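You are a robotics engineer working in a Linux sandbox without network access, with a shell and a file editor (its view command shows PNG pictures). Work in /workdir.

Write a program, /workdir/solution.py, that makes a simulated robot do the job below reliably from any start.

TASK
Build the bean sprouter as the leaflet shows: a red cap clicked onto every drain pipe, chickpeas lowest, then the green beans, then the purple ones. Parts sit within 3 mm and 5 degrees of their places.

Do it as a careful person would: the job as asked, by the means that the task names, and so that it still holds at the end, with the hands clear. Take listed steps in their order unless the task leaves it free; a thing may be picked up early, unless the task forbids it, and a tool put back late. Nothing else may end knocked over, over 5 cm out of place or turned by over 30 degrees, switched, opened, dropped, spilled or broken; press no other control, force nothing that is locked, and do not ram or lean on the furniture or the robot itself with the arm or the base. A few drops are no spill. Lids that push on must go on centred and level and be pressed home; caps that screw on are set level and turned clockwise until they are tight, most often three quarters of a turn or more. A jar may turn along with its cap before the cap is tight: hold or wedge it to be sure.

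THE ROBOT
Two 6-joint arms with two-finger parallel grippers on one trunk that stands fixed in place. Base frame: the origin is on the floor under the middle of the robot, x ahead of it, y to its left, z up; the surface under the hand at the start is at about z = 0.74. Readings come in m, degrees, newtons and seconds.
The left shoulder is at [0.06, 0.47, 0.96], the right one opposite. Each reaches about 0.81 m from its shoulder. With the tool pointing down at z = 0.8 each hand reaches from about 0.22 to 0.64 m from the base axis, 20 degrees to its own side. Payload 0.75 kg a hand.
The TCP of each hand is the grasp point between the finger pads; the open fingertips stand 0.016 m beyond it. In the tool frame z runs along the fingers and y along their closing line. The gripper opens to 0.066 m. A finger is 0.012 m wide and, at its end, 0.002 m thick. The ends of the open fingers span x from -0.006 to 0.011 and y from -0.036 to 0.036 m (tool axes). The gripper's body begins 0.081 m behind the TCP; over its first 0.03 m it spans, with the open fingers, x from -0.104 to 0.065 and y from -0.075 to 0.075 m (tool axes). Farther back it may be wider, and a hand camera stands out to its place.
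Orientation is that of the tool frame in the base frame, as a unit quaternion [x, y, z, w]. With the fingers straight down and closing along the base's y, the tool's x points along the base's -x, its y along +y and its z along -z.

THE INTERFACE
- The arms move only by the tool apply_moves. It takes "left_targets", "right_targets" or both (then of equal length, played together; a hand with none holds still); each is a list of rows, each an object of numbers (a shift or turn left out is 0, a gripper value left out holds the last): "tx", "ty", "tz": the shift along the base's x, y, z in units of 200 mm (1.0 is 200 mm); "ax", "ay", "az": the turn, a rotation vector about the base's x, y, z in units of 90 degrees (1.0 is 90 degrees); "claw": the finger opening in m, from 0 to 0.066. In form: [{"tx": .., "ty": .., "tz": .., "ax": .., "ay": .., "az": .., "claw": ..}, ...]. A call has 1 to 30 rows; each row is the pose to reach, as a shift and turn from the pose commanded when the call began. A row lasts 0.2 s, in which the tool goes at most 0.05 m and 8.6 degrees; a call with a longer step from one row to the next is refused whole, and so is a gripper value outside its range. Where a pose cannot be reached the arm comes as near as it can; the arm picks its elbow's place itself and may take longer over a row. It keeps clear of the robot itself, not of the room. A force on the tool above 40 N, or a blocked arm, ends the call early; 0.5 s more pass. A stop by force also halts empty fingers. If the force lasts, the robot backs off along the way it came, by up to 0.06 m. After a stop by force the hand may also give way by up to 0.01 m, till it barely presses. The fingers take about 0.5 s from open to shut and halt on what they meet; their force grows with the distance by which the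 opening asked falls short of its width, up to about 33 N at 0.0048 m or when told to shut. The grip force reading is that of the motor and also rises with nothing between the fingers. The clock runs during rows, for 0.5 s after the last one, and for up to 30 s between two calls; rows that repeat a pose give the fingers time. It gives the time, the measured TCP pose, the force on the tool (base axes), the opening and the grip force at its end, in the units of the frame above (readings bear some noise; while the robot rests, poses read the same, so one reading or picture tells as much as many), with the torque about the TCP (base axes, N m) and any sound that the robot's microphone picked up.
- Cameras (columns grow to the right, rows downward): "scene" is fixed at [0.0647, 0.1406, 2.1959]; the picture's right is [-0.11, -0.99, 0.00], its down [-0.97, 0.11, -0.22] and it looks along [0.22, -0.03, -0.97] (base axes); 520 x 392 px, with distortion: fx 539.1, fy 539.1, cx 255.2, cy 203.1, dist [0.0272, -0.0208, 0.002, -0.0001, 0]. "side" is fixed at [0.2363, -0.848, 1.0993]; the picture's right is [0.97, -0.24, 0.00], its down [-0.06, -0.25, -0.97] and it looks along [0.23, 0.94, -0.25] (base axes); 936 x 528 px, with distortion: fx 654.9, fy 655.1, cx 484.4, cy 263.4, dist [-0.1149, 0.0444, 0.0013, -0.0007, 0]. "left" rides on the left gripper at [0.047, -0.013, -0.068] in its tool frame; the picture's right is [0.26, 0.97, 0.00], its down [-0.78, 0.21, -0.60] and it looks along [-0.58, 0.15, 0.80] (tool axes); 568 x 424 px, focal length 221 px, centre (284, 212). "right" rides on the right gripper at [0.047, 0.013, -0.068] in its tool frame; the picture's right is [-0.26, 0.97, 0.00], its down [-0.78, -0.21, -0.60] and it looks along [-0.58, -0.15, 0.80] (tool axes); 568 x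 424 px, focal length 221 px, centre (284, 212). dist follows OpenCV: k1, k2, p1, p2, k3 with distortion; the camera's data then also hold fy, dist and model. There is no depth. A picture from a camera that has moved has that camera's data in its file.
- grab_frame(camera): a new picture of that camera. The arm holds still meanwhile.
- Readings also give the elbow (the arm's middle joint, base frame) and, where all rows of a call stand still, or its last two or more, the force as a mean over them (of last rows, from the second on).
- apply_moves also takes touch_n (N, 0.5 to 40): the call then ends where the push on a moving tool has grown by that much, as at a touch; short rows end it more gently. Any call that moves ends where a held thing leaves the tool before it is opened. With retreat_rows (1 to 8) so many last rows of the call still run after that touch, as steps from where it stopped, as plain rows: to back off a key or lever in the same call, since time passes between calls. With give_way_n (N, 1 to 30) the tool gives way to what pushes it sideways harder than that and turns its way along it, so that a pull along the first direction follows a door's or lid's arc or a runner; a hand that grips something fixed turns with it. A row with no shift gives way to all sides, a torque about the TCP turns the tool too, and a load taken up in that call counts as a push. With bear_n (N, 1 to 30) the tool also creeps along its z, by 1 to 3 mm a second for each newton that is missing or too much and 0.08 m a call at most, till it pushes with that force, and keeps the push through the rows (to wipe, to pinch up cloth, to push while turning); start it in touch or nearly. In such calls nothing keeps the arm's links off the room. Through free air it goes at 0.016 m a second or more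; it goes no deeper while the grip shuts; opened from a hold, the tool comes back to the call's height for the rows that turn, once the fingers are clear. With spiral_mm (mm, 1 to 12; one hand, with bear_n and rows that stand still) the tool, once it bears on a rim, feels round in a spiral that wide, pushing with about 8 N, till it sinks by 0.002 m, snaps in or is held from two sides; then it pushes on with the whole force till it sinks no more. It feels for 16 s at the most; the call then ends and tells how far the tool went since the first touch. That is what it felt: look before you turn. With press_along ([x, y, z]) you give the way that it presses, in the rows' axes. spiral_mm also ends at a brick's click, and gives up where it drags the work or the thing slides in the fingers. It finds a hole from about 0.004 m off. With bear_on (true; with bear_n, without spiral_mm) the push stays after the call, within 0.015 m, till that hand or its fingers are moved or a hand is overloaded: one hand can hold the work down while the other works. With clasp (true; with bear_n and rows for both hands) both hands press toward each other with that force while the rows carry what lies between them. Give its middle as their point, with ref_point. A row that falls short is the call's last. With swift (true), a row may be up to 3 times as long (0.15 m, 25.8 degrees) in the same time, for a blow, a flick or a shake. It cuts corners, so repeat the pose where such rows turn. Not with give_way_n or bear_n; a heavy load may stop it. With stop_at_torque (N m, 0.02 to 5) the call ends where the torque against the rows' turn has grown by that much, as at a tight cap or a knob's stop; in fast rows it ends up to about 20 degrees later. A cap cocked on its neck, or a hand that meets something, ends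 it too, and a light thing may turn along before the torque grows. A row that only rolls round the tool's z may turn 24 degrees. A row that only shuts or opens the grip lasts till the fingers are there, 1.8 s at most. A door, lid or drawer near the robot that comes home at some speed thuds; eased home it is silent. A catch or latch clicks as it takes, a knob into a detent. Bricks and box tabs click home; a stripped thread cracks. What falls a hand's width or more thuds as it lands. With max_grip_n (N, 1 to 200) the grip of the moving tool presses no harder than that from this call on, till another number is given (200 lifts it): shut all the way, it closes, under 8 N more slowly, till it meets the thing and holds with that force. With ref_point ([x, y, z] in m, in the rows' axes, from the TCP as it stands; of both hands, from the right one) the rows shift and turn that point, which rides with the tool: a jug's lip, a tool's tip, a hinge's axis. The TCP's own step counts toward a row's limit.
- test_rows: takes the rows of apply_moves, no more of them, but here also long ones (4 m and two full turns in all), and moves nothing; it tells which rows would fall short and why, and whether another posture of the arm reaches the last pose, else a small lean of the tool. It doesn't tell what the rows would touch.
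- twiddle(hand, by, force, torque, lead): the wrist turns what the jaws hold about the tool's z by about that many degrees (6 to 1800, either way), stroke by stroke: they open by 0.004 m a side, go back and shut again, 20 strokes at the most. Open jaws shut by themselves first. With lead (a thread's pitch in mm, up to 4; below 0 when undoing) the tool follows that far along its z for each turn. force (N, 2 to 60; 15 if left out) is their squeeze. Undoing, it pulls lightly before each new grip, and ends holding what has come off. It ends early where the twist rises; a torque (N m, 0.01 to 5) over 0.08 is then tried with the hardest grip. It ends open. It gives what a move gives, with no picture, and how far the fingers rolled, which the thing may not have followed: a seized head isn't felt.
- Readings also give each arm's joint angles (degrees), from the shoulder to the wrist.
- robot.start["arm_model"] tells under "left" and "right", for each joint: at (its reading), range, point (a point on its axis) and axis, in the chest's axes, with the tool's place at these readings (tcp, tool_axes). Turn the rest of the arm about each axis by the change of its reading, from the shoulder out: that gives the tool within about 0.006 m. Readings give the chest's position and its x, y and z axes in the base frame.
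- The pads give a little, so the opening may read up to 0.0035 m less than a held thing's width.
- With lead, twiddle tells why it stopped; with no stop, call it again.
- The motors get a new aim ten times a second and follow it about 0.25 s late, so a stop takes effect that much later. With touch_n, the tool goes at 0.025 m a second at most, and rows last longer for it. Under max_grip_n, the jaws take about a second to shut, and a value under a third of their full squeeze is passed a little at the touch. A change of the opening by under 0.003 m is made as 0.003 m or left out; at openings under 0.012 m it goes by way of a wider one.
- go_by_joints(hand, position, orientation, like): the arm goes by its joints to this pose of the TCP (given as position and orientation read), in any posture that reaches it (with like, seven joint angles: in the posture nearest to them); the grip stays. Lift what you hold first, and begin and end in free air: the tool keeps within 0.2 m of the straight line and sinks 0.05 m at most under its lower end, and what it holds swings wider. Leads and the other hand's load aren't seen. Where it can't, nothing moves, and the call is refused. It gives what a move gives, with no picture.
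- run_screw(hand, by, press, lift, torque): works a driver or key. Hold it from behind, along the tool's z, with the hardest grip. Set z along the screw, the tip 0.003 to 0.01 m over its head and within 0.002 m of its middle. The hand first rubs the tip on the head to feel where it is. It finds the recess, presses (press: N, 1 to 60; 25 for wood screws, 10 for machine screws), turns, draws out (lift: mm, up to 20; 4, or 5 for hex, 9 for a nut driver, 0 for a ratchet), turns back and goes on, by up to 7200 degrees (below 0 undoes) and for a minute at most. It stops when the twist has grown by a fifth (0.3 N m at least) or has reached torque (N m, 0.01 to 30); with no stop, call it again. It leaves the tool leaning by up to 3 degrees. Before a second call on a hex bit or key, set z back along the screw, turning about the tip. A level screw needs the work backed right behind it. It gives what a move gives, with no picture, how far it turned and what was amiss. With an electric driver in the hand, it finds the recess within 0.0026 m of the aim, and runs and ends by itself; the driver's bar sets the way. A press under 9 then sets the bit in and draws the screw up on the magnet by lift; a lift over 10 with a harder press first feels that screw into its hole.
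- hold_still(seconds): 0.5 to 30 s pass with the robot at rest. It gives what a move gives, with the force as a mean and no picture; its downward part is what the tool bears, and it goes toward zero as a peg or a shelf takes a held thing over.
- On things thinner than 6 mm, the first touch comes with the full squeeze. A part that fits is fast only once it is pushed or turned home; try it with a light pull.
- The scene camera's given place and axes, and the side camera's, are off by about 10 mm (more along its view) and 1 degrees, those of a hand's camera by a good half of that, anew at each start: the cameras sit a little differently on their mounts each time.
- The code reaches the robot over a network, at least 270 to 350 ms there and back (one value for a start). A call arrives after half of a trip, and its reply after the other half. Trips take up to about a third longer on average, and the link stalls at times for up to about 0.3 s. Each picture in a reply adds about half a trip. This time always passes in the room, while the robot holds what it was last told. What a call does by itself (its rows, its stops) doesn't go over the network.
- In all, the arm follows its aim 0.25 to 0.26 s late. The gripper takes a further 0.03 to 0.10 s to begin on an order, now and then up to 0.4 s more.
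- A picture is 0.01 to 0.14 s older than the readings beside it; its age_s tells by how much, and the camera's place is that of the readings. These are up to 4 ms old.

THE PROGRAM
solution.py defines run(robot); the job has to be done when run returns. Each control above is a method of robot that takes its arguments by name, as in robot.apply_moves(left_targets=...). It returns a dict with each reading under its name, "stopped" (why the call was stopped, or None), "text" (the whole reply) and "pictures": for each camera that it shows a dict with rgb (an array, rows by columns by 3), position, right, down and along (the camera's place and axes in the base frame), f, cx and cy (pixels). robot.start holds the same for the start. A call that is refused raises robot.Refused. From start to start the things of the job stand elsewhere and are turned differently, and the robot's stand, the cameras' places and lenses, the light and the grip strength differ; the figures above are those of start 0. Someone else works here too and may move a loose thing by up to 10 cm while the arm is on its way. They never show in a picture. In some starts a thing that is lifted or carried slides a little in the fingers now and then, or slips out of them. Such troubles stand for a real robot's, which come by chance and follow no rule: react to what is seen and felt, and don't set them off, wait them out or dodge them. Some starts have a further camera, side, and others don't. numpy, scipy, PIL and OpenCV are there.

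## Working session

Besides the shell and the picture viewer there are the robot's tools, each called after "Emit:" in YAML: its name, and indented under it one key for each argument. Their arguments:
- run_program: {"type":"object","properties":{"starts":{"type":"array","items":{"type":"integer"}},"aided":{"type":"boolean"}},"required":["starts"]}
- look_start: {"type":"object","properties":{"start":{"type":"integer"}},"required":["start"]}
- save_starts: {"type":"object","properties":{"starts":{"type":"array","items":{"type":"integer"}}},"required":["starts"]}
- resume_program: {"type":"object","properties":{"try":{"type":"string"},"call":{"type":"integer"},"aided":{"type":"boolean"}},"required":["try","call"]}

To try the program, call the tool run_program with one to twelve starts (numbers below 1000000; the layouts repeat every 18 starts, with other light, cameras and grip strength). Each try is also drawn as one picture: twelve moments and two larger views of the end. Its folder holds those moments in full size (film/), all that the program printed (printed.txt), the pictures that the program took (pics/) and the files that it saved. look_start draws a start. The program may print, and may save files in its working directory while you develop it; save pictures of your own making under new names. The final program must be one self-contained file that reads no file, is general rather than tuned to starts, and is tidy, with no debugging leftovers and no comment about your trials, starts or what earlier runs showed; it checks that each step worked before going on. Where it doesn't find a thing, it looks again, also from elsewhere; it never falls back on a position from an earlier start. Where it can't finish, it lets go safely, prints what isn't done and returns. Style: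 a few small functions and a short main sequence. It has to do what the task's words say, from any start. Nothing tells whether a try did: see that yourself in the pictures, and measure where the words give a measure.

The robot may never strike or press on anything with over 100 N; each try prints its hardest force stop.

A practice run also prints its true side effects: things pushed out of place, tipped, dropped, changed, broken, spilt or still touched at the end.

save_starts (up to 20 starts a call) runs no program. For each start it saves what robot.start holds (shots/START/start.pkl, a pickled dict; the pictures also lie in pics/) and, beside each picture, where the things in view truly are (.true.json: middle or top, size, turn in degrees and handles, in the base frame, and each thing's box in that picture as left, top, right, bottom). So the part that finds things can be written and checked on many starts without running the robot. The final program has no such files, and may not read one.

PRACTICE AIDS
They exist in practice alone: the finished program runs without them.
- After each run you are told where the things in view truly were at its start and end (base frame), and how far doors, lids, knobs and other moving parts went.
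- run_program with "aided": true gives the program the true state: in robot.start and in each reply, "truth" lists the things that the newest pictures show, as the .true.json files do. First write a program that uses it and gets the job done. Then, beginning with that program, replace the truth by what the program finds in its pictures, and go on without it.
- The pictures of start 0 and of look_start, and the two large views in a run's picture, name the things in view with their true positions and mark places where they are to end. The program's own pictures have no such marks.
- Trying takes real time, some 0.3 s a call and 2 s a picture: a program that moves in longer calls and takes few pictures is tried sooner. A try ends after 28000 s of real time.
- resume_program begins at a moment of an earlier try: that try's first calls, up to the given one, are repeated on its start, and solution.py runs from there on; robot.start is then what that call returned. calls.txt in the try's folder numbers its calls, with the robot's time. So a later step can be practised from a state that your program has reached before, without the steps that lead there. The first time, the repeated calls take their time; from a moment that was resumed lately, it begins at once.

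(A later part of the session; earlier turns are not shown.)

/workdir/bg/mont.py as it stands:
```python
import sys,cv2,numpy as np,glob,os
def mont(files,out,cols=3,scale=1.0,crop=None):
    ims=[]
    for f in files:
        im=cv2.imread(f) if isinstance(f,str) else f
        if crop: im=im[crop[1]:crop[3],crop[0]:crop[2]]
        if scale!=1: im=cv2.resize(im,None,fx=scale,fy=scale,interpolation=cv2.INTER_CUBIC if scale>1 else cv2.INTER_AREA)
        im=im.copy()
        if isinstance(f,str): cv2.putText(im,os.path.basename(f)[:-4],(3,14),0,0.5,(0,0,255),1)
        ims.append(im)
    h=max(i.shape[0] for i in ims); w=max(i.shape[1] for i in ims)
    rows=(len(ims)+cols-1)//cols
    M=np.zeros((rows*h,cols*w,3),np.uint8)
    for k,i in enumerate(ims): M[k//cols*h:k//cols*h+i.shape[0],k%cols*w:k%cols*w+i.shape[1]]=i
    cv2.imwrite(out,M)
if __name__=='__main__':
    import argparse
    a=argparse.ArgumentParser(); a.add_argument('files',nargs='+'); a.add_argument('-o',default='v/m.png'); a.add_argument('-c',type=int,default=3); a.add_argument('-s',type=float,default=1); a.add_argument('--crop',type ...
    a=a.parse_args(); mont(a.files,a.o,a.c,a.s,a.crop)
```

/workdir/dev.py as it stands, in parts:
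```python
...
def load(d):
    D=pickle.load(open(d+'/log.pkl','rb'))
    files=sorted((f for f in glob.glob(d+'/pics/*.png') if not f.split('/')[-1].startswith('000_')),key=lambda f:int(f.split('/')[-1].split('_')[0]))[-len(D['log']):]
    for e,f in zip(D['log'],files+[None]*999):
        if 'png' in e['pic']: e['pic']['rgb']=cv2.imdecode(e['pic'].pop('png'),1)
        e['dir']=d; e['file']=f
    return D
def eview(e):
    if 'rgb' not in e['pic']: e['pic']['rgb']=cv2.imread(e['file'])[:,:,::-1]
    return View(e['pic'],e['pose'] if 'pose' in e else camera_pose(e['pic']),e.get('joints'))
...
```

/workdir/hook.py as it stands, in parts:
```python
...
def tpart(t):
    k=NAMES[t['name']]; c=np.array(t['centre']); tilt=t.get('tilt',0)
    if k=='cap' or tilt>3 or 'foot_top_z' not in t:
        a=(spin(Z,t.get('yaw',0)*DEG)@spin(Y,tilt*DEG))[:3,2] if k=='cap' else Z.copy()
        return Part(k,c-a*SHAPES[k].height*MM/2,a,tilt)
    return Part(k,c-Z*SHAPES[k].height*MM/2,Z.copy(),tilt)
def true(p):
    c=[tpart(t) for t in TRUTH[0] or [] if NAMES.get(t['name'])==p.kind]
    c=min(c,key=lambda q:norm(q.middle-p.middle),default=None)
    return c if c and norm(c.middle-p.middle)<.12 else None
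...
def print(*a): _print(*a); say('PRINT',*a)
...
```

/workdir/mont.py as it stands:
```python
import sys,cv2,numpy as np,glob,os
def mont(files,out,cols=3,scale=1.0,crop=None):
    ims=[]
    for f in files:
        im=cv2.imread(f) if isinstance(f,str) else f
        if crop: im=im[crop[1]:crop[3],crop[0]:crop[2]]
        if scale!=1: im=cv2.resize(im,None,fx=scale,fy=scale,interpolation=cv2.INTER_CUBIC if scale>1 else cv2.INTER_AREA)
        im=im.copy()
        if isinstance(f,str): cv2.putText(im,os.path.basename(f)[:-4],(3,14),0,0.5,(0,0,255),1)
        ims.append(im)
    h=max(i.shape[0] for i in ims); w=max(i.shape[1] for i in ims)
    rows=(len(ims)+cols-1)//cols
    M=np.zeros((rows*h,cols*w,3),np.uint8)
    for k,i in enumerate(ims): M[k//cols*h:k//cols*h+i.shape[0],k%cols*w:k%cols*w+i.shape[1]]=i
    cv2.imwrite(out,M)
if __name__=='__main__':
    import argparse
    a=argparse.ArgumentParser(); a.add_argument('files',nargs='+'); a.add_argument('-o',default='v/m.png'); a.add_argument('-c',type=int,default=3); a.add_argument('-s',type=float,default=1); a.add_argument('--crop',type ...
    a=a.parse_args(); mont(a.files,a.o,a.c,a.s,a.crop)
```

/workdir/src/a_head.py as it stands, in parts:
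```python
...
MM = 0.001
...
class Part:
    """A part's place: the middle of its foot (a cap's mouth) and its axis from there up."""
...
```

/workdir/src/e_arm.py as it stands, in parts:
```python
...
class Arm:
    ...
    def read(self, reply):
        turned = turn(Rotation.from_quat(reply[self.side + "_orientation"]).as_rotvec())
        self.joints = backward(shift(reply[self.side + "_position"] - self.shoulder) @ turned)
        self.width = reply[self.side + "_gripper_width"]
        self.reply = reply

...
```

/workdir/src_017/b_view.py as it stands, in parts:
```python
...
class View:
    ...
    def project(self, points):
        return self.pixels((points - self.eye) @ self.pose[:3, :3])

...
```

```bash
cd /workdir && cat src/g_look.py src/h_hand.py
```

```text
# ---------------------------------------------------------------- looking and calibrating

FLAWS = np.r_[[3 * DEG] * 6, [6 * MM] * 3, [0.6 * DEG] * 3, [10 * MM] * 3]
SCENE_FLAWS = np.r_[[12 * MM] * 3, [1 * DEG] * 3]
ATTITUDES = ((0, 0), (0, 25), (-80, 0), (80, 0), (40, 30), (-40, 30),
             (130, 15), (-130, 15), (0, -20), (0, 0), (60, 15), (-60, 15))


def displacement(flaws):
    return shift(flaws[:3]) @ turn(flaws[3:])


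def scene_view(bench):
    for arm in bench.arms:
        put_away(arm, bench)
    picture = bench.robot.grab_frame(camera="scene")["pictures"]["scene"]
    return View(picture, camera_pose(picture) @ displacement(bench.scene_flaws)).balanced()


def sighting_misfit(arm, flaws, places, sightings):
    """How far the marks' places and upright axes are from where the arm saw them, in their usual errors."""
    marks, joints, ends = (np.array(column) for column in zip(*sightings))
    cameras = arm.camera(joints, flaws)
    middles, axes = np.einsum("nij,nkj->kni", cameras[:, :3, :3], ends)
    off = np.c_[(middles + origin(cameras) - places[marks]) / (0.6 * MM), axes[:, :2] / (0.5 * DEG)]
    return off * 0.16 / norm(ends[:, :1])


def adjust(bench, scene, spotted, places, sightings):
    """Fits the flaws of both arms and of the scene camera to the sightings; gives the marks' places."""
    usual = np.r_[FLAWS, FLAWS, SCENE_FLAWS, [50 * MM, 50 * MM, 1.5 * MM] * len(places)]

    def unpack(values):
        left, right, camera, moves = np.split(values * usual, [15, 30, 36])
        return (left, right), camera, spotted + moves.reshape(-1, 3)

    def misfit(values):
        flaws, camera, places = unpack(values)
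        offs = [scene.pixels(carry(inv(scene.pose @ displacement(camera)), places)) - scene.project(spotted)]
        offs += [sighting_misfit(arm, own, places, sightings[arm])
                 for arm, own in zip(bench.arms, flaws) if sightings[arm]]
        offs = [off / (1 + (off ** 2).mean(1, keepdims=True) / 4) ** 0.3 for off in offs]
        return np.concatenate([off.ravel() for off in offs] + [values])

    start = np.concatenate([arm.flaws for arm in bench.arms] + [bench.scene_flaws, (places - spotted).ravel()])
    flaws, bench.scene_flaws, places = unpack(least_squares(misfit, start / usual, ftol=1e-4).x)
    bench.arms[0].flaws, bench.arms[1].flaws = flaws
    return places


def sight(arm, bench, mark, attitude, within):
    """Fits a mark from a pose near the given yaw and tilt; gives the fit in the camera's frame, or None."""
    ahead = mark.foot - arm.shoulder
    wanted = spin(Z, np.arctan2(ahead[1], ahead[0]) + attitude[0] * DEG) @ downward(attitude[1])
    travel(arm, bench, viewpoint(arm, bench, mark, LOOKS, 1.5 * norm(rotvec(LOOKS @ inv(wanted))), 0.17))
    view = arm.look()
    fit = find_round(view, mark, within, 6 * DEG)
    return fit.moved(inv(view.pose)) if fit.quality > GOOD else None


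def calibrate(bench, scene):
    """Looks at the opaque round parts from many sides to learn where the hands truly are."""
    marks = [part for part in bench.loose if part.shape.tints]
    places = spotted = np.array([mark.middle for mark in marks])
    sightings = {arm: [] for arm in bench.arms}
    for arm, seen in sightings.items():
        near = np.argsort([arm.reach(mark.foot) - 0.2 * (mark.kind == "base") for mark in marks])[:3]
        for index, attitude in zip(np.resize(near, 30), ATTITUDES * 2):
            mark = marks[index].moved(shift(places[index] - spotted[index]))
            with suppress(Failed):
                fit = len(seen) < len(ATTITUDES) and sight(arm, bench, mark, attitude, 0.02 + 0.06 / (1 + len(seen)))
                if fit:
                    seen.append((index, arm.joints, [fit.middle, fit.axis]))
                    places = adjust(bench, scene, spotted, places, sightings)
        if len(seen) < 6:
            raise Failed(f"the {arm.side} camera does not make out the parts")
        arm.doubt = 0.012


def refit(arm, bench, part, within, lean):
    """Fits the part in a new picture from where the hand is; tells whether it is there."""
    view = arm.look()
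    if part.kind == "cap":
        fit = find_cap(view, part.middle, within + 10 * MM, bench.levels(part.middle))
    elif within > 0.01:
        fit = find_round(view, part, within, lean)
    else:
        fit = fit_round(view, part, (within, 2 * MM + 25 * MM * lean, lean))
    if fit is None or fit.quality < GOOD:
        return False
    part.foot, part.axis, part.quality = fit.foot, fit.axis, fit.quality
    return True


def locate(bench, part, within, arm=None, lean=7 * DEG):
    """Looks at the part with a hand's camera, if need be from several sides; tells whether it is there."""
    arm = arm or bench.nearest(part)
    arm.claw, costs = arm.claw if arm.held else OPEN, 0.3 * angle(LOOKS[:, :3, 2], -Z)
    for distance in (0.13, 0.16) if part.kind == "cap" else (0.16, 0.2):
        travel(arm, bench, viewpoint(arm, bench, part, LOOKS, costs, distance))
        if refit(arm, bench, part, within, lean):
            return True
        costs = costs + (norm(rotvec(LOOKS @ inv(arm.pose))) < 60 * DEG)
    return False


# ---------------------------------------------------------------- picking and placing

@dataclass
class Grip:
    """Where a part is pinched (r, z), how far from the fingertips, and how thick it is there, in mm."""
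    r: float
    z: float
    pad: float
    width: float
    play: float


WALL, HUB = Grip(54.5, 32, 12, 3, 24), Grip(0, 23, 6, 30, 14)
GRIPS = {"base": WALL, "tier": WALL, "tank": WALL, "chickpeas": HUB, "green beans": HUB, "purple beans": HUB,
         "lid": Grip(0, 29, 8, 26, 16), "cap": Grip(0, 16, 7, 18, 12)}
SNUG = 0.55
TILTS = 0, 10, -10, 20, -20, 28, -28, 35, -35, 42, -42, 47


def hold(tilt, pad):
    """The tool's pose for pinching a point some way from the fingertips."""
    return downward(tilt) @ shift((pad * MM - TIP) * Z)


def grasps(part):
    """Sets of tool poses that hold the part in one way each, with that way's cost."""
    grip, lying = GRIPS[part.kind], 30 * DEG < part.lean < 150 * DEG
    if part.kind == "cap" and part.lean > 30 * DEG:
        middle, pad = (13, 4.5) if lying else (10, 6)
        frames = part.frame @ shift(middle * MM * Z) @ spin(Y, -part.lean) @ ring(4 if lying else 24)
        sets = frames[:, None] if lying else [frames]
    else:
        frames, pad = part.frame @ ring(36) @ shift(np.array([0, grip.r, grip.z]) * MM), grip.pad
        sets = [frames @ side for side in ring(2 if grip.r else 1)]
    yield from ((frames @ hold(tilt, pad), (tilt / 35) ** 2) for tilt in TILTS for frames in sets)
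    for off in flat_grid((-4, -4), (5, 5), 4).reshape(-1, 3) if part.kind == "cap" and lying else ():
        yield from ((frames @ shift(off * MM) @ hold(tilt, pad), 1.5) for frames in sets for tilt in (0, 20, -20))


def opening(held, share=1.0):
    """How far the fingers open for a part, given in the tool's frame; a cap may be pinched by its ends."""
    grip = GRIPS[held.kind]
    return (grip.width + share * grip.play + 6 * abs(held.axis[1])) * MM


def plan_landing(arm, bench, held, berths, costs, skip=None, limit=WORST):
    """The least cost and the tool's pose for setting a held part into one of the berths."""
    points, room = hand_points(opening(held, SNUG))
    return choose(arm, bench, berths @ inv(held.frame), costs, (points, room / 2), skip, limit=limit)


def plan_grasp(bench, part, berths, costs, limit=WORST):
    """The cost, arm and tool's pose for taking a part so that it can go into one of the berths."""
    best = WORST, None, None
    for arm in sorted(bench.arms, key=lambda arm: arm.reach(part.foot)):
        for poses, cost in grasps(part) if arm.reach(part.foot) < 0.85 else ():
            held = part.moved(inv(poses[0]))
            cost, pose = choose(arm, bench, poses, cost, hand_points(opening(held)), part, limit=limit)
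            if cost < limit:
                cost += plan_landing(arm, bench, held, berths, costs, part, limit - cost)[0]
            if cost < limit:
                limit, best = cost, (cost, arm, pose)
    return best


def gripping(arm):
    return arm.held is not None and 0.2 * GRIPS[arm.held.kind].width < arm.width / MM < GRIPS[arm.held.kind].width + 9


def measure_held(arm, view, doubt):
    """Finds how the part sits in the fingers; gives it as it stands in the room."""
    guess = arm.held.moved(arm.pose)
    for spread in (doubt, 3 * doubt) if gripping(arm) else ():
        if guess.kind == "cap":
            fit = fit_cap(view, cap_edge(view, guess.middle), guess, np.r_[[spread] * 3, [spread / 0.02] * 2])[0]
        else:
            fit = fit_round(view, guess, (spread, spread, spread / 0.06))
        if fit.quality > FAIR:
            arm.held = fit.moved(inv(arm.pose))
            return fit
    raise Failed(f"the {guess.kind} is not in the hand")


def pinch(arm, bench, part, pose):
    """Checks from above that the part is still there and takes hold of it with the tool at the pose."""
    arm.claw, planned = OPEN, replace(part)
    travel(arm, bench, shift(LIFT * Z) @ pose)
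    if not refit(arm, bench, part, 3 * MM, 3 * DEG) or angle(part.axis, planned.axis) > 20 * DEG:
        raise Failed(f"the {part.kind} has moved")
    arm.claw, pose = opening(planned.moved(inv(pose))), planned.onto(part) @ pose
    arm.slide(shift(0.02 * Z) @ pose)
    arm.settle(shift(0.02 * Z) @ pose, 2.5 * MM)
    arm.slide(pose, 6 * MM)
    if origin(arm.pose)[2] > origin(pose)[2] + 5 * MM:
        raise Failed(f"the fingers do not get down to the {part.kind}")
    arm.settle(pose, 1.5 * MM)
    arm.grip(0.0)
    arm.held = part.moved(inv(arm.pose))
    bench.loose.remove(part)


def pick(arm, bench, part, pose):
    pinch(arm, bench, part, pose)
    arm.slide(shift(LIFT * Z) @ arm.pose)
    measure_held(arm, arm.look(), 3 * MM)


def hover(arm, bench, berths, costs, height):
    """Brings the held part to a height over one of the berths; gives that berth and the tool's pose for it."""
    pose = plan_landing(arm, bench, arm.held, berths, costs)[1]
    if pose is None:
        raise Failed(f"no room to set the {arm.held.kind} down")
    travel(arm, bench, shift(LIFT * Z) @ pose)
    arm.slide(shift(height * Z) @ pose)
    return arm.held.moved(pose), pose


def aligned(arm, pose, berth):
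    """The tool's pose near the given one that puts the part, as it is now held, into the berth."""
    return arm.held.moved(pose).onto(berth) @ pose


def release(arm, bench, share=1.0):
    """Opens the fingers and draws them up; gives the part where it should now be."""
    part, wide, arm.held = arm.held.moved(arm.pose), opening(arm.held, share), None
    bench.loose.append(part)
    arm.grip(wide)
    arm.slide(shift(LIFT * Z) @ arm.pose)
    return part


def drag(bench, part, site):
    """Slides a part that is too heavy to lift at arm's length over the table to a site."""
    way, plans = shift(np.outer([0.3, 0.65, 1], site - part.foot)), []
    for arm in bench.arms:
        for poses, cost in grasps(part):
            hand = hand_points(opening(part.moved(inv(poses[0]))))
            cost += np.max([strain(arm, move @ poses) + bench.crowding(move @ poses, hand, part) for move in way], 0)
            plans.append((*choose(arm, bench, poses, cost, hand, part), arm))
    _, pose, arm = min(plans, key=lambda plan: plan[0])
    if pose is None:
        raise Failed(f"no way to take the {part.kind}")
    pinch(arm, bench, part, pose)
    goal = part.onto(Part(part.kind, site, Z)) @ arm.pose
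    arm.slide(shift((part.foot[2] - site[2] + 4 * MM) * Z) @ goal, learn=False)
    arm.slide(goal, learn=False)
    return arm, release(arm, bench)
```

```bash
cd /workdir && cat src/i_task.py; cat hook.py; cat t36.py
```

```text
# ---------------------------------------------------------------- the job

STEPS = ["base", "tier", "cap", "chickpeas", "tier", "cap", "green beans",
         "tier", "cap", "purple beans", "tank", "cap", "lid"]
ON_RIM = {"base": 39, "tier": 38, "tank": 38}
UPRIGHT = 0.7 * DEG
INSIDE = "cap", "chickpeas", "green beans", "purple beans"


def flat_spots(bench, part, room):
    """Places where the part stands flat on the table or a board, with some room around it."""
    spots, radius = flat_grid((0.26, -0.5), (0.6, 0.5), 0.005).reshape(-1, 3), part.shape.radius * MM
    spots[:, 2] = bench.level(spots)
    near_edge = origin(np.mean(bench.boards, 0))[0] - BOARD_HALF[0]
    free = (abs(bench.over_boards(spots)) > radius + 0.015) & (spots[:, 0] > near_edge + radius - 0.025)
    free &= (norm(spots[:, None] - bench.pegs).min(1) > radius + 0.025) & (bench.likely(spots) > 0.95)
    for other in bench.loose + bench.stack:
        if other is not part:
            free &= norm((spots - other.middle)[:, :2]) > radius + other.shape.radius * MM + room
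    return spots[free]


def seat_for(bench, kind):
    """Where the next part is to end on the stack."""
    rise = 4 if kind in INSIDE else ON_RIM[bench.bowl.kind]
    return Part(kind, bench.bowl.foot + rise * MM * Z, Z)


def seated(bench, part):
    off = part.middle - seat_for(bench, part.kind).middle
    if part.kind == "cap":
        return norm(off[:2]) < 5 * MM and part.lean < 10 * DEG
    return norm(off[:2]) < 6 * MM and abs(off[2]) < 4.5 * MM and part.lean < 3 * DEG


def resting(kind, leans):
    """Poses in which a part that leans by these angles hangs just over a spot."""
    shape, leans = SHAPES[kind], np.array(leans) * DEG
    heights = shape.height / 2 * abs(np.cos(leans)) + shape.radius * abs(np.sin(leans)) + 0.5
    return shift(np.outer(heights * MM, Z)) @ spin(Y, leans) @ shift(-shape.height / 2 * MM * Z)


def halfway_spots(bench, part, giver):
    """A few free spots that suit the giving arm, as poses, with the costs of going on from there."""
    spots, seat = flat_spots(bench, part, 0.02), seat_for(bench, part.kind)
    room = np.min([other.distance(spots) for other in bench.loose + bench.stack if other is not part], 0)
    costs, chosen = (giver.reach(spots) / 0.62) ** 8 + np.exp(1 - room / 0.04), []
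    for taker in bench.arms * 4:
        further = np.array([costs + (taker.reach(spots) / 0.52) ** 8]
                           + [np.where(norm(spots - spots[other]) < 0.04, np.inf, 0) for other in chosen])
        if taker.reach(seat.foot) < 0.68 and np.isfinite(further.sum(0)).any():
            chosen.append(further.sum(0).argmin())
    if not chosen:
        raise Failed(f"no free spot for the {part.kind}")
    onward = [plan_grasp(bench, Part(part.kind, spot, Z), seat.frame @ ring(36), 0)[0] for spot in spots[chosen]]
    costs = onward + costs[chosen] / 4
    return product(shift(spots[chosen]), ring(24)), np.repeat(costs - costs.min(), 24)


def halfway_berths(bench, part, giver):
    """Sets of berths on the way to the stack, with costs: first standing, then (a cap) lying handily."""
    spots, costs = halfway_spots(bench, part, giver)
    leans = np.array([0, 8, 16] if part.kind == "cap" else [0])
    yield product(spots, resting(part.kind, leans), ring(2)), np.add.outer(costs, (leans / 14) ** 2).repeat(2)
    if part.kind == "cap":
        holds = product(spots, shift(0.022 * Z), [downward(40), spin(Z, np.pi) @ downward(-40)])
        ease = strain(giver, holds) + bench.crowding(holds, hand_points(0.03), part)
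        costs, leans = costs + 2 * ease.reshape(-1, 2).min(1), np.array([90, 105, 120])
        berths = product(spots, spin(Z, np.pi), resting("cap", leans), ring(2))
        yield berths, np.add.outer(costs, ((leans - 90) / 25) ** 2).repeat(2)


def set_aside(arm, bench, berths, costs):
    berth, pose = hover(arm, bench, berths, costs, 20 * MM)
    with suppress(Failed):
        measure_held(arm, arm.look(), 1.5 * MM)
    pose = aligned(arm, pose, berth)
    arm.slide(shift(8 * MM * Z) @ pose)
    arm.slide(pose, 4 * MM, learn=False)
    return release(arm, bench)


def relay(bench, part):
    """Moves the part to a free spot: a cap onto its mouth, or else so that it can be stood up next."""
    for berths, costs in halfway_berths(bench, part, bench.nearest(part)):
        _, arm, pose = plan_grasp(bench, part, berths, costs)
        if arm:
            pick(arm, bench, part, pose)
            return arm, set_aside(arm, bench, berths, costs)
    raise Failed(f"no way to take the {part.kind}")


def move_stack(bench, bowl):
    """Puts the stack under its uppermost bowl as that has been seen."""
    move = (bowl.top - bench.bowl.top) * [1, 1, 0]
    for part in bench.stack:
        part.foot = part.foot + move


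def sight_stack(bench, arm=None):
    """Looks where the stack stands, if need be all around its last place."""
    for within in (4 * MM, 0.11, 4 * MM):
        bowl = replace(bench.bowl)
        if locate(bench, bowl, within, arm, UPRIGHT) and abs(bowl.foot - bench.bowl.foot)[2] < 8 * MM:
            move_stack(bench, bowl)
            if within < 0.01:
                return
    raise Failed("the stack is not to be found")


def line_up(arm, bench):
    """Sees the held part and the bowl below it in one picture; tells whether nothing is amiss with the bowl."""
    view = arm.look()
    held = measure_held(arm, view, 1.5 * MM)
    rim = bench.bowl.outline(36)[0][:1]
    if np.mean(view.sees(view.project(rim)) & ~held.hides(rim, view.eye)) < 0.4:
        return True
    bowl = fit_round(view, bench.bowl, (2.5 * MM, 1.5 * MM, UPRIGHT), held)
    if bowl.quality > GOOD:
        move_stack(bench, bowl)
    return bowl.quality > GOOD


def approach(arm, bench):
    """Holds the part over the stack, which is sighted anew if it does not show; gives the pose for the seat."""
    kind = arm.held.kind
    for sighted in (False, True):
        _, pose = hover(arm, bench, seat_for(bench, kind).frame @ ring(36), 0, (32 if kind in INSIDE else 42) * MM)
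        if line_up(arm, bench) or sighted:
            return aligned(arm, pose, seat_for(bench, kind))
        sight_stack(bench, arm)


def push_on(arm, bench):
    """Lowers the held cap until it slips over the pipe, then pushes until it clicks."""
    for _ in range(4):
        pose = approach(arm, bench)
        arm.slide(shift(19 * MM * Z) @ pose)
        arm.slide(shift(4 * MM * Z) @ pose, 3 * MM, learn=False)
        if origin(arm.pose)[2] < origin(pose)[2] + 9 * MM:
            return any(arm.snapped or arm.press(pose, force) for force in (12, 18, 22))
        arm.slide(shift(32 * MM * Z) @ pose)
    raise Failed("the cap does not go over the pipe")


def mount(arm, bench):
    """Lowers the held part into its seat and lets go."""
    if arm.held.kind == "cap":
        push_on(arm, bench)
    else:
        inside, pose = arm.held.kind in INSIDE, approach(arm, bench)
        arm.settle(shift((22 if inside else 10) * MM * Z) @ pose, 1.5 * MM)
        arm.nestle(shift(-1 * MM * Z) @ pose, (0.4 if inside else 0.9) * DEG)
    return release(arm, bench, SNUG)


def press_home(arm, bench, cap):
    """Presses on the cap's top with the shut fingers until it clicks."""
    tilts = np.array([0, 10, -10, 20, -20, 30, -30])
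    tips = downward(tilts) @ shift(np.outer(np.sign(tilts) * -4 * MM, X) - TIP * Z)
    poses = product(shift(cap.top + 2 * MM * Z), ring(24), tips)
    pose = choose(arm, bench, poses, np.tile((tilts / 20) ** 2, 24), hand_points(0), cap)[1]
    arm.claw = 0.0
    travel(arm, bench, None if pose is None else shift(0.04 * Z) @ pose)
    arm.settle(shift(6 * MM * Z) @ pose, 1 * MM)
    arm.slide(pose, 3 * MM, learn=False)
    any(arm.snapped or arm.press(shift(-2 * MM * Z) @ pose, force) for force in (25, 35, 45, 55))
    arm.slide(shift(LIFT * Z) @ arm.pose)


def clicked(bench):
    return any(arm.snapped for arm in bench.arms)


def install(bench, part):
    """Moves the part, by way of free spots where it must, until it is seen seated or is heard to click."""
    arm, limit = None, 2 if part.kind == "cap" else WORST
    for _ in range(8):
        if part.kind == "cap" and seated(bench, part) and not clicked(bench):
            press_home(arm or bench.nearest(part), bench, part)
        if clicked(bench) if part.kind == "cap" else seated(bench, part):
            return part
        handy = part.lean < 30 * DEG and not bench.on_stack(part)
        _, arm, pose = plan_grasp(bench, part, seat_for(bench, part.kind).frame @ ring(36), 0, limit * handy)
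        if arm:
            sight_stack(bench, arm)
            pick(arm, bench, part, pose)
            part = mount(arm, bench)
            there = part.kind == "cap" or locate(bench, part, 5 * MM, arm) or locate(bench, part, 0.04, arm)
        else:
            limit += 2 * handy
            arm, part = relay(bench, part)
            there = locate(bench, part, 0.04)
        if not there:
            raise Failed(f"the {part.kind} is not where it was set down")
    raise Failed(f"the {part.kind} does not sit in its place")


def set_up(bench, base):
    """Brings the base to the spot on the table that both arms reach best."""
    sites = np.r_[flat_spots(bench, base, 0.012), [base.foot]]
    sites = sites[sites[:, 2] < TABLE + 6 * MM]
    site = sites[np.max([arm.reach(sites) for arm in bench.arms], 0).argmin()]
    for _ in range(3):
        if norm((base.foot - site)[:2]) < 0.02 and base.lean < 3 * DEG:
            return base
        arm, base = drag(bench, base, site)
        if not locate(bench, base, 0.04, arm):
            break
    raise Failed("the base is not where it was taken")


def overviews(bench):
    """Pictures of the table: two from the scene camera, then some from high over each side."""
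    yield from (scene_view(bench) for _ in range(2))
    for arm in bench.arms:
        for x in (0.3, 0.42):
            travel(arm, bench, shift([x, 0.27 * arm.sign, 1.03]) @ downward(0))
            yield arm.look()


def find_on_stack(bench, kind):
    """A part of the kind that a failed try has left on the stack, or None."""
    seat = seat_for(bench, kind)
    part = replace(seat)
    bench.loose = [other for other in bench.loose if not bench.on_stack(other)]
    if clicked(bench) or locate(bench, part, 0.045) and part.foot[2] > seat.foot[2] - 8 * MM:
        bench.loose.append(part)
        return part
    sight_stack(bench)
    return None


def find(bench, kind, attempt):
    """A loose part of the kind, seen from close by; each attempt prefers another one."""
    middle = origin(np.mean(bench.boards, 0))
    for number, view in enumerate(overviews(bench)):
        spotted = spot_parts(view, bench, STEPS[len(bench.stack):] if view.joints is None else [kind])
        known = [] if view.joints is None else bench.loose
        bench.loose = spotted + [old for old in known if all(norm(old.foot - new.foot) > 0.03 for new in spotted)]
        parts = sorted((part for part in spotted if part.kind == kind),
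                       key=lambda part: norm(part.foot - middle) - part.quality)
        for part in np.roll(parts, -attempt)[:number + 1]:
            if locate(bench, part, 0.03):
                return part
            bench.loose.remove(part)
    raise Failed(f"no {kind} is to be found")


def let_go(arm, bench):
    """After trouble: draws the hand up, sets down what it still holds and opens it."""
    if not gripping(arm) or not bench.stack:
        arm.held = None
        arm.grip(min(arm.width + 0.012, OPEN))
    with suppress(Failed):
        arm.slide(shift(0.04 * Z) @ arm.pose)
    for berths, costs in halfway_berths(bench, arm.held.moved(arm.pose), arm) if arm.held else ():
        with suppress(Failed):
            return set_aside(arm, bench, berths, costs)
    arm.held = None


def record(bench, part):
    """Counts a part that is in its place to the stack."""
    bench.loose.remove(part)
    bench.stack.append(seat_for(bench, part.kind) if bench.stack else Part("base", np.r_[part.top[:2], TABLE], Z))
    bench.bowl.capped |= part.kind == "cap"
    for arm in bench.arms:
        arm.snapped = False


def add(bench, kind):
    """Adds a part of the kind to the stack, starting over when something goes wrong."""
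    for attempt in range(6):
        try:
            part = attempt and bench.stack and find_on_stack(bench, kind) or find(bench, kind, attempt)
            return record(bench, install(bench, part) if bench.stack else set_up(bench, part))
        except (Failed, bench.robot.Refused) as trouble:
            print(f"{kind}: {trouble}")
            for arm in bench.arms:
                if not arm.parked:
                    let_go(arm, bench)
    raise Failed(f"the {kind} could not be put in")


def get_ready(bench):
    for arm in bench.arms:
        arm.park()
    scene = scene_view(bench)
    bench.boards = list(find_boards(scene))
    bench.loose = spot_parts(scene, bench, STEPS)
    calibrate(bench, scene)
    scene.pose = scene.pose @ displacement(bench.scene_flaws)
    bench.boards = list(find_boards(scene))
    bench.loose = spot_parts(scene, bench, STEPS)


def run(robot):
    bench = Bench(robot)
    try:
        get_ready(bench)
        for kind in STEPS:
            add(bench, kind)
    except (Failed, robot.Refused) as trouble:
        print(f"Stopped, as {trouble}. Not done: {', '.join(STEPS[len(bench.stack):])}.")
    for arm in bench.arms:
        with suppress(Failed, robot.Refused):
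            put_away(arm, bench)
# dev only
import pickle, time, traceback, copy, sys
np.set_printoptions(linewidth=200,suppress=True,precision=1)
NAMES={'sprouter base':'base','sprouter tier':'tier','water tank':'tank','chickpea sieve':'chickpeas','mung bean sieve':'green beans','adzuki bean sieve':'purple beans','sprouter lid':'lid','siphon cap':'cap'}
CAP=[900]; LOG=[]; CALLS=[]; MOVES=[]; TRUTH=[None]; EXTRA={}; SNAP={}; TRACE=[]; SPY=[None]; T0=time.time()
def say(*a):
    s=SPY[0]; line='%d|%.0f '%((s.n,s.t) if s else (0,0))+' '.join('%.2f'%x if isinstance(x,(float,np.floating)) else str(x) for x in a); TRACE.append(line)
    if s: open('trace.txt','a').write(line+'\n')
def tpart(t):
    k=NAMES[t['name']]; c=np.array(t['centre']); tilt=t.get('tilt',0)
    if k=='cap' or tilt>3 or 'foot_top_z' not in t:
        a=(spin(Z,t.get('yaw',0)*DEG)@spin(Y,tilt*DEG))[:3,2] if k=='cap' else Z.copy()
        return Part(k,c-a*SHAPES[k].height*MM/2,a,tilt)
    return Part(k,c-Z*SHAPES[k].height*MM/2,Z.copy(),tilt)
def true(p):
    c=[tpart(t) for t in TRUTH[0] or [] if NAMES.get(t['name'])==p.kind]
    c=min(c,key=lambda q:norm(q.middle-p.middle),default=None)
    return c if c and norm(c.middle-p.middle)<.12 else None
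def vs(p):
    t=true(p); return '%s %s lean %.1f q %.2f'%(p.kind,(p.middle/MM).round(),p.lean/DEG,p.quality)+(' err %s tilt %d'%((p.middle-t.middle)/MM,t.quality) if t else '')
class Spy:
    def __init__(s,robot): s.robot=robot; s.start=robot.start; s.Refused=robot.Refused; s.n=0; s.t=0; s.tag=''; TRUTH[0]=robot.start.get('truth'); SPY[0]=s
    def __getattr__(s,name):
        def call(**kw):
            if s.n>CAP[0]: raise KeyError('call cap')
            s.n+=1; r=getattr(s.robot,name)(**kw); s.t=r.get('t',s.t)
            if name=='grab_frame':
                p=dict(r['pictures'][kw['camera']]); p.pop('rgb')
                LOG.append(dict(n=s.n,cam=kw['camera'],pic=p,truth=r.get('truth'),tag='/'.join(f.name for f in traceback.extract_stack()[-8:] if f.name in('sight','locate','pick','hover','sight_stack','line_up','scene_view','overviews'))))
                TRUTH[0]=r.get('truth')
            else:
                odd=[l for l in r['text'].splitlines() if not l.startswith(('t:','left_','right_','chest','left joints','right joints','stops so far')) and 'joints allow' not in l]
                if r.get('stopped') or odd: say('  !!',name,r.get('stopped'),[l for l in odd if l!=r.get('stopped')])
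                CALLS.append(dict(n=s.n,name=name,kw=kw,r={k:v for k,v in r.items() if k not in('pictures','text','truth')},stack=[f.name for f in traceback.extract_stack()[-16:] if f.name!='g']))
            return r
        return call
def wrap(name,after,before=None,owner=None):
    f=getattr(owner,name) if owner else globals()[name]
    def g(*a,**k):
        t=time.process_time(); b=before(*a,**k) if before else None; r=f(*a,**k); after(r,b,time.process_time()-t,*a,**k); return r
    setattr(owner,name,g) if owner else globals().__setitem__(name,g)
def bare(p): return dict(p.__dict__) if p else None
def tilt(pose): return 'tilt %.0f'%(angle(pose[:3,2],-Z)/DEG)
def off(arm,pose): return '%s %s'%((origin(arm.pose)-origin(pose))/MM,rotvec(arm.pose@inv(pose))/DEG)
def rel(bench,p):
    a,b=true(p),bench.stack and true(bench.bowl)
    return 'TRUE rel %s tilt %d'%((a.middle-b.middle-Z*(a.shape.height-b.shape.height)*MM/2)/MM,a.quality) if a and b else ''
wrap('follow',lambda r,b,t,s,path,learn=True:MOVES.append(dict(n=s.robot.n,side=s.side,q0=b[0],path=path,lag=b[1],q=s.joints.copy(),learn=learn,held=s.held and s.held.kind,force=s.reply[s.side+'_force'])),lambda s,*a,**k:(s.joints.copy(),s.lag.copy()),Arm)
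wrap('look',lambda v,b,t,s:LOG[-1].update(joints=v.joints,pose=v.pose,held=bare(s.held),tool=s.pose),None,Arm)
wrap('settle',lambda r,b,t,s,goal,w:say('   settle',s.robot.n-b,off(s,goal)),lambda s,*a:s.robot.n,Arm)
wrap('press',lambda r,b,t,s,goal,f:say('   press',f,off(s,goal),s.snapped,s.width/MM),None,Arm)
wrap('grip',lambda r,b,t,s,o:say('   grip',o/MM,s.width/MM),None,Arm)
wrap('sight',lambda r,b,t,arm,bench,m,att,w:say(' sight',arm.side,att,r and vs(r.moved(arm.camera(arm.joints))),r and (r.moved(arm.camera(arm.joints)).middle-m.middle)/MM,'cpu',t))
def cal(places,b,t,bench,scene,spotted,p0,S):
    EXTRA['cal']=dict(spotted=spotted,places=places,S={a.side:s for a,s in S.items()})
    if sum(map(len,S.values()))%12==0: say(' adjust cpu',t,[(a.flaws/FLAWS,np.sqrt((sighting_misfit(a,a.flaws,places,S[a])**2).mean(0))) for a in bench.arms if S[a]],bench.scene_flaws/SCENE_FLAWS)
wrap('adjust',cal)
def refitted(r,b,t,arm,bench,p,w,lean): LOG[-1].update(guess=b,fit=bare(p),ok=r,within=w,levels=bench.levels(p.middle),below=bare(bench.stack and bench.bowl)); say('  refit',arm.side,r,vs(p),'moved',(p.foot-b['foot'])/MM,rel(bench,p) if bench.stack and norm((p.foot-bench.bowl.foot)[:2])<.05 else '','cpu',t)
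wrap('refit',refitted,lambda arm,bench,p,w,lean:bare(p))
wrap('measure_held',lambda f,b,t,arm,v,d:say('  held',vs(f),'shift',(f.middle-b.middle)@arm.pose[:3,:3]/MM,(f.axis-b.axis)@arm.pose[:3,:3]/DEG,'w',arm.width/MM),lambda arm,v,d:arm.held.moved(arm.pose))
wrap('plan_grasp',lambda r,b,t,bench,p,*a:p in bench.loose and a[2:]!=(0,) and say('  plan',p.kind,r[0],r[1] and r[1].side,r[1] and tilt(r[2])))
wrap('move_stack',lambda r,b,t,bench,bowl:say('  stack moved',(bench.bowl.foot-b)/MM),lambda bench,bowl:bench.bowl.foot)
LAST=[None]
wrap('fit_round',lambda r,b,t,*a:LAST.__setitem__(0,r))
def lined(r,b,t,arm,bench):
    held=arm.held.moved(LOG[-1]['tool']); f=LAST[0]
    if f.kind!=bench.bowl.kind or abs(f.foot[2]-bench.bowl.foot[2])>.02: f=bench.bowl
    LOG[-1].update(fit=bare(f),guess=b); say('  line',tilt(arm.pose),r,vs(f),'moved',(f.top-Part(**b).top)/MM,rel(bench,held),'est',(held.foot-f.foot)/MM)
wrap('line_up',lined,lambda arm,bench:bare(bench.bowl))
wrap('slide',lambda r,b,t,s,goal,step=.012,learn=True:learn or say('   down',off(s,goal),s.snapped),None,Arm)
wrap('release',lambda r,b,t,arm,bench,*a:say('  release',b),lambda arm,bench,*a:(arm.held.moved(arm.pose).foot/MM,bench.stack and (arm.held.moved(arm.pose).foot-bench.bowl.foot)/MM,'F',arm.reply[arm.side+'_force']))
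def snap(bench,tag):
    SNAP[bench.robot.n]=pickle.dumps(dict(tag=tag,boards=bench.boards,scene_flaws=bench.scene_flaws,stack=[bare(p) for p in bench.stack],loose=[bare(p) for p in bench.loose],
        arms=[{k:(bare(v) if k=='held' else [(w.free,w.focal,w.centre) for w in v] if k=='views' else v) for k,v in a.__dict__.items() if k not in('robot','reply')} for a in bench.arms])); dump(bench.robot)
def restore(robot,folder,n):
    D=pickle.loads(pickle.load(open('/workdir/runs/'+folder+'/log.pkl','rb'))['snap'][n]); b=Bench.__new__(Bench); b.robot=robot; robot.n=n; b.arms=[]
    b.boards,b.scene_flaws,b.stack,b.loose=D['boards'],D['scene_flaws'],[Part(**p) for p in D['stack']],[Part(**p) for p in D['loose']]
    for d in D['arms']:
        a=Arm.__new__(Arm); a.__dict__.update(d); a.robot=robot; a.held=a.held and Part(**a.held); a.reply=robot.start; vs_=[]
        for free,focal,centre in d['views']: v=View.__new__(View); v.free,v.focal,v.centre=free,focal,centre; vs_.append(v)
        a.views=vs_; b.arms.append(a)
    return b
wrap('add',lambda r,b,t,bench,k:say('DONE',k,'real %.0f'%(time.time()-T0)),lambda bench,k:(say('STEP',k),snap(bench,k)))
wrap('mount',lambda *a:0,lambda arm,bench:snap(bench,'mount'))
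wrap('nestle',lambda r,b,t,s,goal,w:say('   down',off(s,goal),'F',s.reply[s.side+'_force']),None,Arm)
def dump(spy): pickle.dump(dict(log=LOG,calls=CALLS,moves=MOVES,start={k:v for k,v in spy.start.items() if k!='pictures'},extra=EXTRA,snap=SNAP),open('log.pkl','wb'))
_print=print
def print(*a): _print(*a); say('PRINT',*a)
def devrun(f):
    def run(robot):
        spy=Spy(robot)
        try: f(spy)
        except Exception: print(traceback.format_exc()[-500:])
        dump(spy); print('calls',spy.n,'pics',len(LOG),'real %.0f'%(time.time()-T0))
    return run
run=devrun(run)
exec(open('dev.py').read())
for r in ('55','56','59','63'):
    L=load('runs/019_start'+r)['log']; prev=None; s=''
    for e in L:
        if e['tag']!='sight_stack/locate' and not (e['tag']=='locate' and e.get('fit') and e['fit']['kind']=='lid'): continue
        T=[tpart(t) for t in e['truth'] if t['name'] in NAMES]; b=[t for t in T if t.kind=='base']
        if not b: continue
        b=b[0]; prev=prev or b
        up=sorted([t for t in T if t.kind in('tier','tank','lid') and norm((t.foot-b.foot)[:2])<.01],key=lambda t:t.foot[2])
        f=lambda d:'%d,%d'%tuple((d[:2]/MM).round())
        s+='%d%s[%s] '%(e['n'],e['cam'][0],f(b.foot-prev.foot))+' '.join(f(t.foot-b.foot) for t in up)+' | '
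    print(r,s)
```

```bash
cd /workdir && export OMP_NUM_THREADS=1 OPENBLAS_NUM_THREADS=1; cat pv.py; cat dev.py; python3 t36.py; ls runs/019_start55 | head; cat start0/pics/000_scene.json | head -c 600; ls start0 start0/pics
```

```text
"""pv.py run n1 n2 ... : montage of logged pictures with fits"""
exec(open('dev.py').read())
ims=[]; D=None; sc=float(sys.argv[1]); cols=int(sys.argv[2])
for a in sys.argv[3:]:
    if '_' in a: D=load('runs/'+a); E={e['n']:e for e in D['log']}; continue
    e=E[int(a)]; v=eview(e); parts=[Part(**e['fit'])] if e.get('fit') else []
    if e.get('held'): parts.append(Part(**e['held']).moved(e['tool']))
    im=draw(v,parts if '-' not in a else []); cv2.putText(im,a+' '+e['tag'],(5,15),0,.5,(0,255,255),1); ims.append(cv2.resize(im,(568,424)))
mont(ims,'v/m.png',cols,sc)
import glob,pickle,json,sys,time
for f in sorted(glob.glob('/workdir/src/*.py'))+['/workdir/hook.py']: exec(compile(open(f).read(),f,'exec'))
import builtins; print=builtins.print
from mont import mont
def load(d):
    D=pickle.load(open(d+'/log.pkl','rb'))
    files=sorted((f for f in glob.glob(d+'/pics/*.png') if not f.split('/')[-1].startswith('000_')),key=lambda f:int(f.split('/')[-1].split('_')[0]))[-len(D['log']):]
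    for e,f in zip(D['log'],files+[None]*999):
        if 'png' in e['pic']: e['pic']['rgb']=cv2.imdecode(e['pic'].pop('png'),1)
        e['dir']=d; e['file']=f
    return D
def eview(e):
    if 'rgb' not in e['pic']: e['pic']['rgb']=cv2.imread(e['file'])[:,:,::-1]
    return View(e['pic'],e['pose'] if 'pose' in e else camera_pose(e['pic']),e.get('joints'))
class Fake:
    def __init__(s,start): s.start=start
def draw(view,parts,scale=1,crop=None,points=None):
    im=cv2.resize(view.rgb[:,:,::-1].astype(np.uint8),None,fx=scale,fy=scale,interpolation=cv2.INTER_CUBIC)
    for p in parts:
        P=p.outline(40 if p.kind!='cap' else 16)[0]; uv=view.project(P); ok=~p.hides(P,view.eye) if p.kind!='cap' else np.ones(uv.shape[:2],bool)
        for u in uv[ok]: cv2.circle(im,tuple(np.clip((u+.5)*scale-.5,-99,9999).round().astype(int)),1,(255,0,255) if p.kind!='cap' else (0,255,0),-1)
    if points is not None:
        for u in view.project(points): cv2.circle(im,tuple(np.clip((u+.5)*scale-.5,-99,9999).round().astype(int)),1,(0,255,255),-1)
    if crop is not None: im=im[max(crop[1],0)*scale:crop[3]*scale,max(crop[0],0)*scale:crop[2]*scale]
    return im
55 86l[0,0]  | 128l[-1,0] 1,-1 | 162r[-2,2] -1,0 | 188l[-2,2] 0,1 | 247r[-2,2] -1,0 -1,1 | 271r[-2,2] -1,1 -1,1 | 297l[-2,2] -1,0 -1,1 | 342l[-2,2] -1,1 -2,1 -1,0 | 372r[-2,2] -1,1 -2,1 -2,2 | 412l[-2,2] -1,1 -2,2 -2,3 | 437l[-2,2] -1,1 -2,2 -1,3 | 474l[-2,2] 0,1 0,3 -1,4 | 515r[-2,2] -1,1 -2,3 -2,3 -1,4 | 544r[-2,2] -1,1 -2,3 -2,4 -1,4 | 546r[-2,2] -1,1 -2,3 -2,4 -1,4 | 564r[-2,2] -1,1 -2,3 -1,3 -1,4 -1,4 | 
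56 82l[0,0]  | 117l[-2,4]  | 153l[-4,8]  | 195l[-4,9] 0,1 | 218r[-4,9] 0,2 | 244l[-4,9] 0,2 | 258l[-4,9] 0,2 | 266l[-4,9] 0,2 | 310l[-4,9] 2,-1 3,-2 | 335r[-4,9] 2,-1 3,-1 | 361l[-4,9] 1,-2 2,-2 | 403r[-4,9] 1,-2 2,-2 3,-3 | 434r[-4,9] 1,-2 2,-2 3,-3 | 459l[-4,9] 1,-2 2,-2 3,-3 | 516r[-4,9] 1,-2 2,-2 2,-2 3,-3 | 538r[-4,9] 1,-2 2,-2 2,-3 3,-2 | 540r[-4,9] 1,-2 2,-2 2,-3 3,-2 | 557r[-4,9] 1,-2 2,-2 3,-1 4,-1 4,-1 | 
59 81l[0,0]  | 120r[1,2]  | 162r[0,1] 1,1 | 186r[1,2] 0,-1 | 210l[1,2] -1,-1 | 276r[0,3] -1,-1 0,-2 | 289r[0,3] -1,-1 0,-2 | 311r[0,3] -1,0 0,-1 | 324r[0,3] -1,0 0,-1 | 342l[0,3] 0,1 1,0 | 375r[0,3] 0,0 1,-2 1,1 | 401r[0,3] 0,0 1,-2 1,1 | 436r[0,3] 1,1 1,-1 1,2 | 462r[0,4] 1,0 2,1 2,2 | 521r[0,4] 0,1 1,2 2,2 2,3 | 541r[0,4] 0,1 1,2 2,2 2,2 | 543r[0,4] 0,1 1,2 2,2 2,2 | 561r[0,4] 0,1 1,2 2,2 1,2 2,3 | 
63 84l[0,0]  | 143r[0,1] 1,-1 | 173r[0,1] 0,-1 | 199l[0,1] 0,0 | 240l[0,2] 0,-1 0,-2 | 264r[0,2] 0,-1 -1,-2 | 289l[0,2] 0,-1 0,-1 | 332r[0,2] 0,-1 1,-2 2,-2 | 355r[0,2] 0,-1 1,-2 2,-2 | 380l[0,2] 0,-1 2,-1 3,-1 | 422l[0,2] 0,-1 2,0 3,-1 4,-1 | 451r[0,2] 0,-1 2,0 3,-1 3,0 | 453r[0,2] 0,-1 2,0 3,-1 3,0 | 471r[0,2] 0,-1 2,0 3,0 2,-1 2,0 | 
calls.txt
film
film.png
log.pkl
pics
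printed.txt
solution.py
trace.txt
{"position": [0.0647, 0.1406, 2.1959], "right": [-0.114, -0.9935, 0.0], "down": [-0.9685, 0.1111, -0.2229], "along": [0.2214, -0.0254, -0.9748], "f": 539.1, "cx": 255.2, "cy": 203.1, "fy": 539.1, "dist": [0.0272, -0.0208, 0.002, -0.0001, 0], "model": "radial", "age_s": 0.104}start0:
pics

start0/pics:
000_left.json
000_left.png
000_right.json
000_right.png
000_scene.json
000_scene.png
000_side.json
000_side.png
```

```bash
cd /workdir && export OMP_NUM_THREADS=1 OPENBLAS_NUM_THREADS=1; python3 pv.py 0.8 3 019_start55 372 412 437 515 544 546
```

```text
(no output)
```

View /workdir/v/m.png

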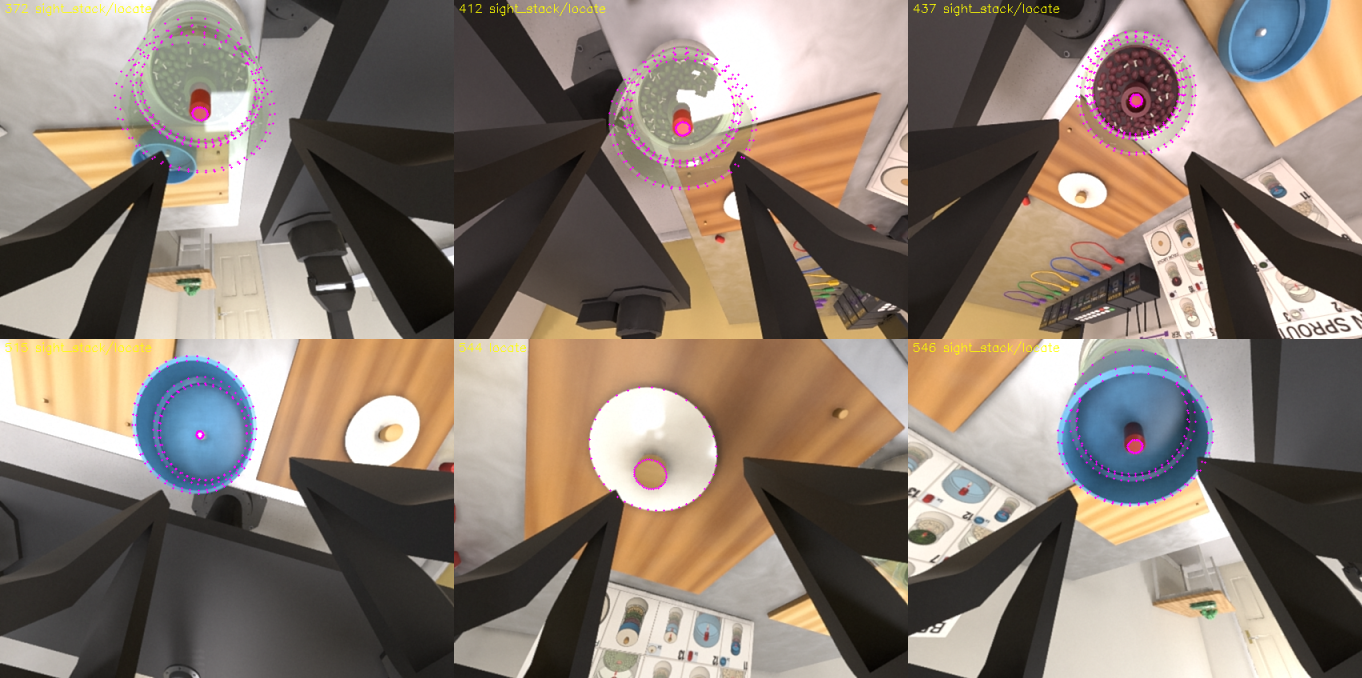

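View /workdir/start0/pics/000_scene.png

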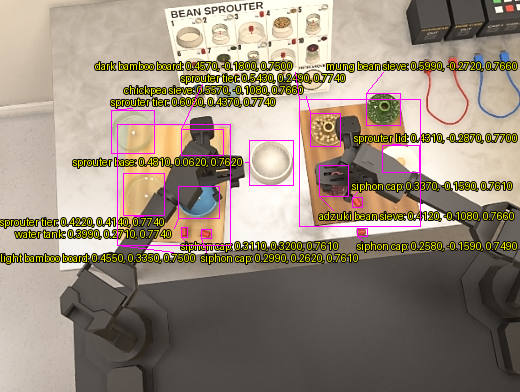

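```bash
cd /workdir && export OMP_NUM_THREADS=1 OPENBLAS_NUM_THREADS=1; cat > t37.py <<'E'
exec(open('dev.py').read())
ims=[]
for r in ('55','56','58','59','63','64','65'):
    D=load('runs/019_start'+r); L=D['log']; S={'left':'','right':''}
    for e in L:
        if e['tag']=='sight_stack/locate' and e.get('ok'):
            TRUTH[0]=e['truth']; p=Part(**e['fit']); t=true(p)
            if t: S[e['cam']]+='L%d(%.1f,%.1f) '%(round((p.foot[2]-.74)/.038),*((p.top-t.top)[:2]/MM))
    print(r,'l',S['left'],'\n   r',S['right'])
    e=[e for e in L if e['cam']=='scene'][-1]; v=eview(e); b=[tpart(t) for t in e['truth'] if t['name']=='sprouter tier'][0]
    u=v.project(b.foot).astype(int); ims.append(cv2.resize(v.rgb[u[1]-45:u[1]+45,u[0]-45:u[0]+45,::-1].astype(np.uint8),None,fx=4,fy=4,interpolation=cv2.INTER_CUBIC))
mont(ims,'v/m.png',4,1)
E
python3 t37.py
```

```text
55 l L0(-0.9,1.9) L1(-0.4,2.6) L1(-1.5,1.9) L2(-1.5,1.7) L3(-1.9,2.4) L3(-0.8,1.9) L3(-1.5,1.7) L3(-1.0,1.7)  
   r L1(-1.0,3.3) L2(-0.7,3.1) L2(-1.4,3.3) L3(-0.9,3.0) L4(-1.2,3.2) L4(-0.5,2.2) 
56 l L0(-3.5,-1.9) L0(-2.8,-1.9) L0(-2.7,-1.4) L1(-4.3,-1.9) L1(-4.7,-1.6) L1(-3.9,-2.4) L1(-3.4,-2.5) L2(-4.0,-1.9) L2(-4.2,-2.6) L3(-4.1,-2.3)  
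   r L1(-4.4,-1.9) L2(-2.1,-3.4) L3(-3.4,-2.3) L3(-2.5,-2.0) L4(-2.1,-4.2) L4(-1.9,-2.5) 
58 l L0(-1.0,4.3) L1(-1.3,3.9) L1(-1.9,4.0) L2(-2.2,3.3) L2(-1.9,3.1) L3(-2.1,4.4)  
   r L1(-0.4,2.9) L2(-1.3,3.0) L3(-0.8,2.6) L3(-0.5,2.7) L4(-0.4,2.7) L4(-0.3,2.5) 
59 l L0(-1.9,3.1) L1(-2.5,4.3) L2(-2.3,3.3)  
   r L0(-4.1,4.4) L1(-4.7,4.7) L1(-3.9,5.4) L2(-2.4,6.0) L2(-4.5,5.7) L2(-3.4,5.9) L2(-5.0,6.4) L3(-3.7,5.4) L3(-3.8,5.2) L3(-4.3,6.5) L3(-3.3,5.8) L4(-3.6,6.3) L4(-3.8,5.6) 
63 l L0(5.7,-1.4) L1(5.2,-2.4) L2(5.8,-1.8) L2(5.6,-2.3) L3(5.8,-2.0) L4(4.9,-1.1)  
   r L1(6.7,-0.0) L1(7.3,0.3) L2(7.1,1.2) L3(7.5,0.3) L3(7.2,0.9) L4(7.0,1.0) 
64 l L0(-0.9,-4.3) L1(0.7,-4.4) L1(-0.3,-4.8) L2(-0.4,-4.8) L3(0.0,-4.6) L4(0.6,-5.4)  
   r L0(0.8,-3.6) L1(0.8,-3.4) L2(0.8,-3.1) L2(0.7,-4.7) L3(2.0,-3.6) L3(1.1,-4.0) L4(1.7,-4.4) 
65 l L0(1.1,1.0) L1(0.4,1.5) L2(-0.1,0.7) L2(0.1,0.6) L3(0.8,0.7) L3(0.2,0.6)  
   r L1(-0.0,1.9) L1(0.1,2.3) L2(0.6,2.3) L3(-0.6,2.6) L4(1.0,3.3) L4(-0.2,2.4) 
```

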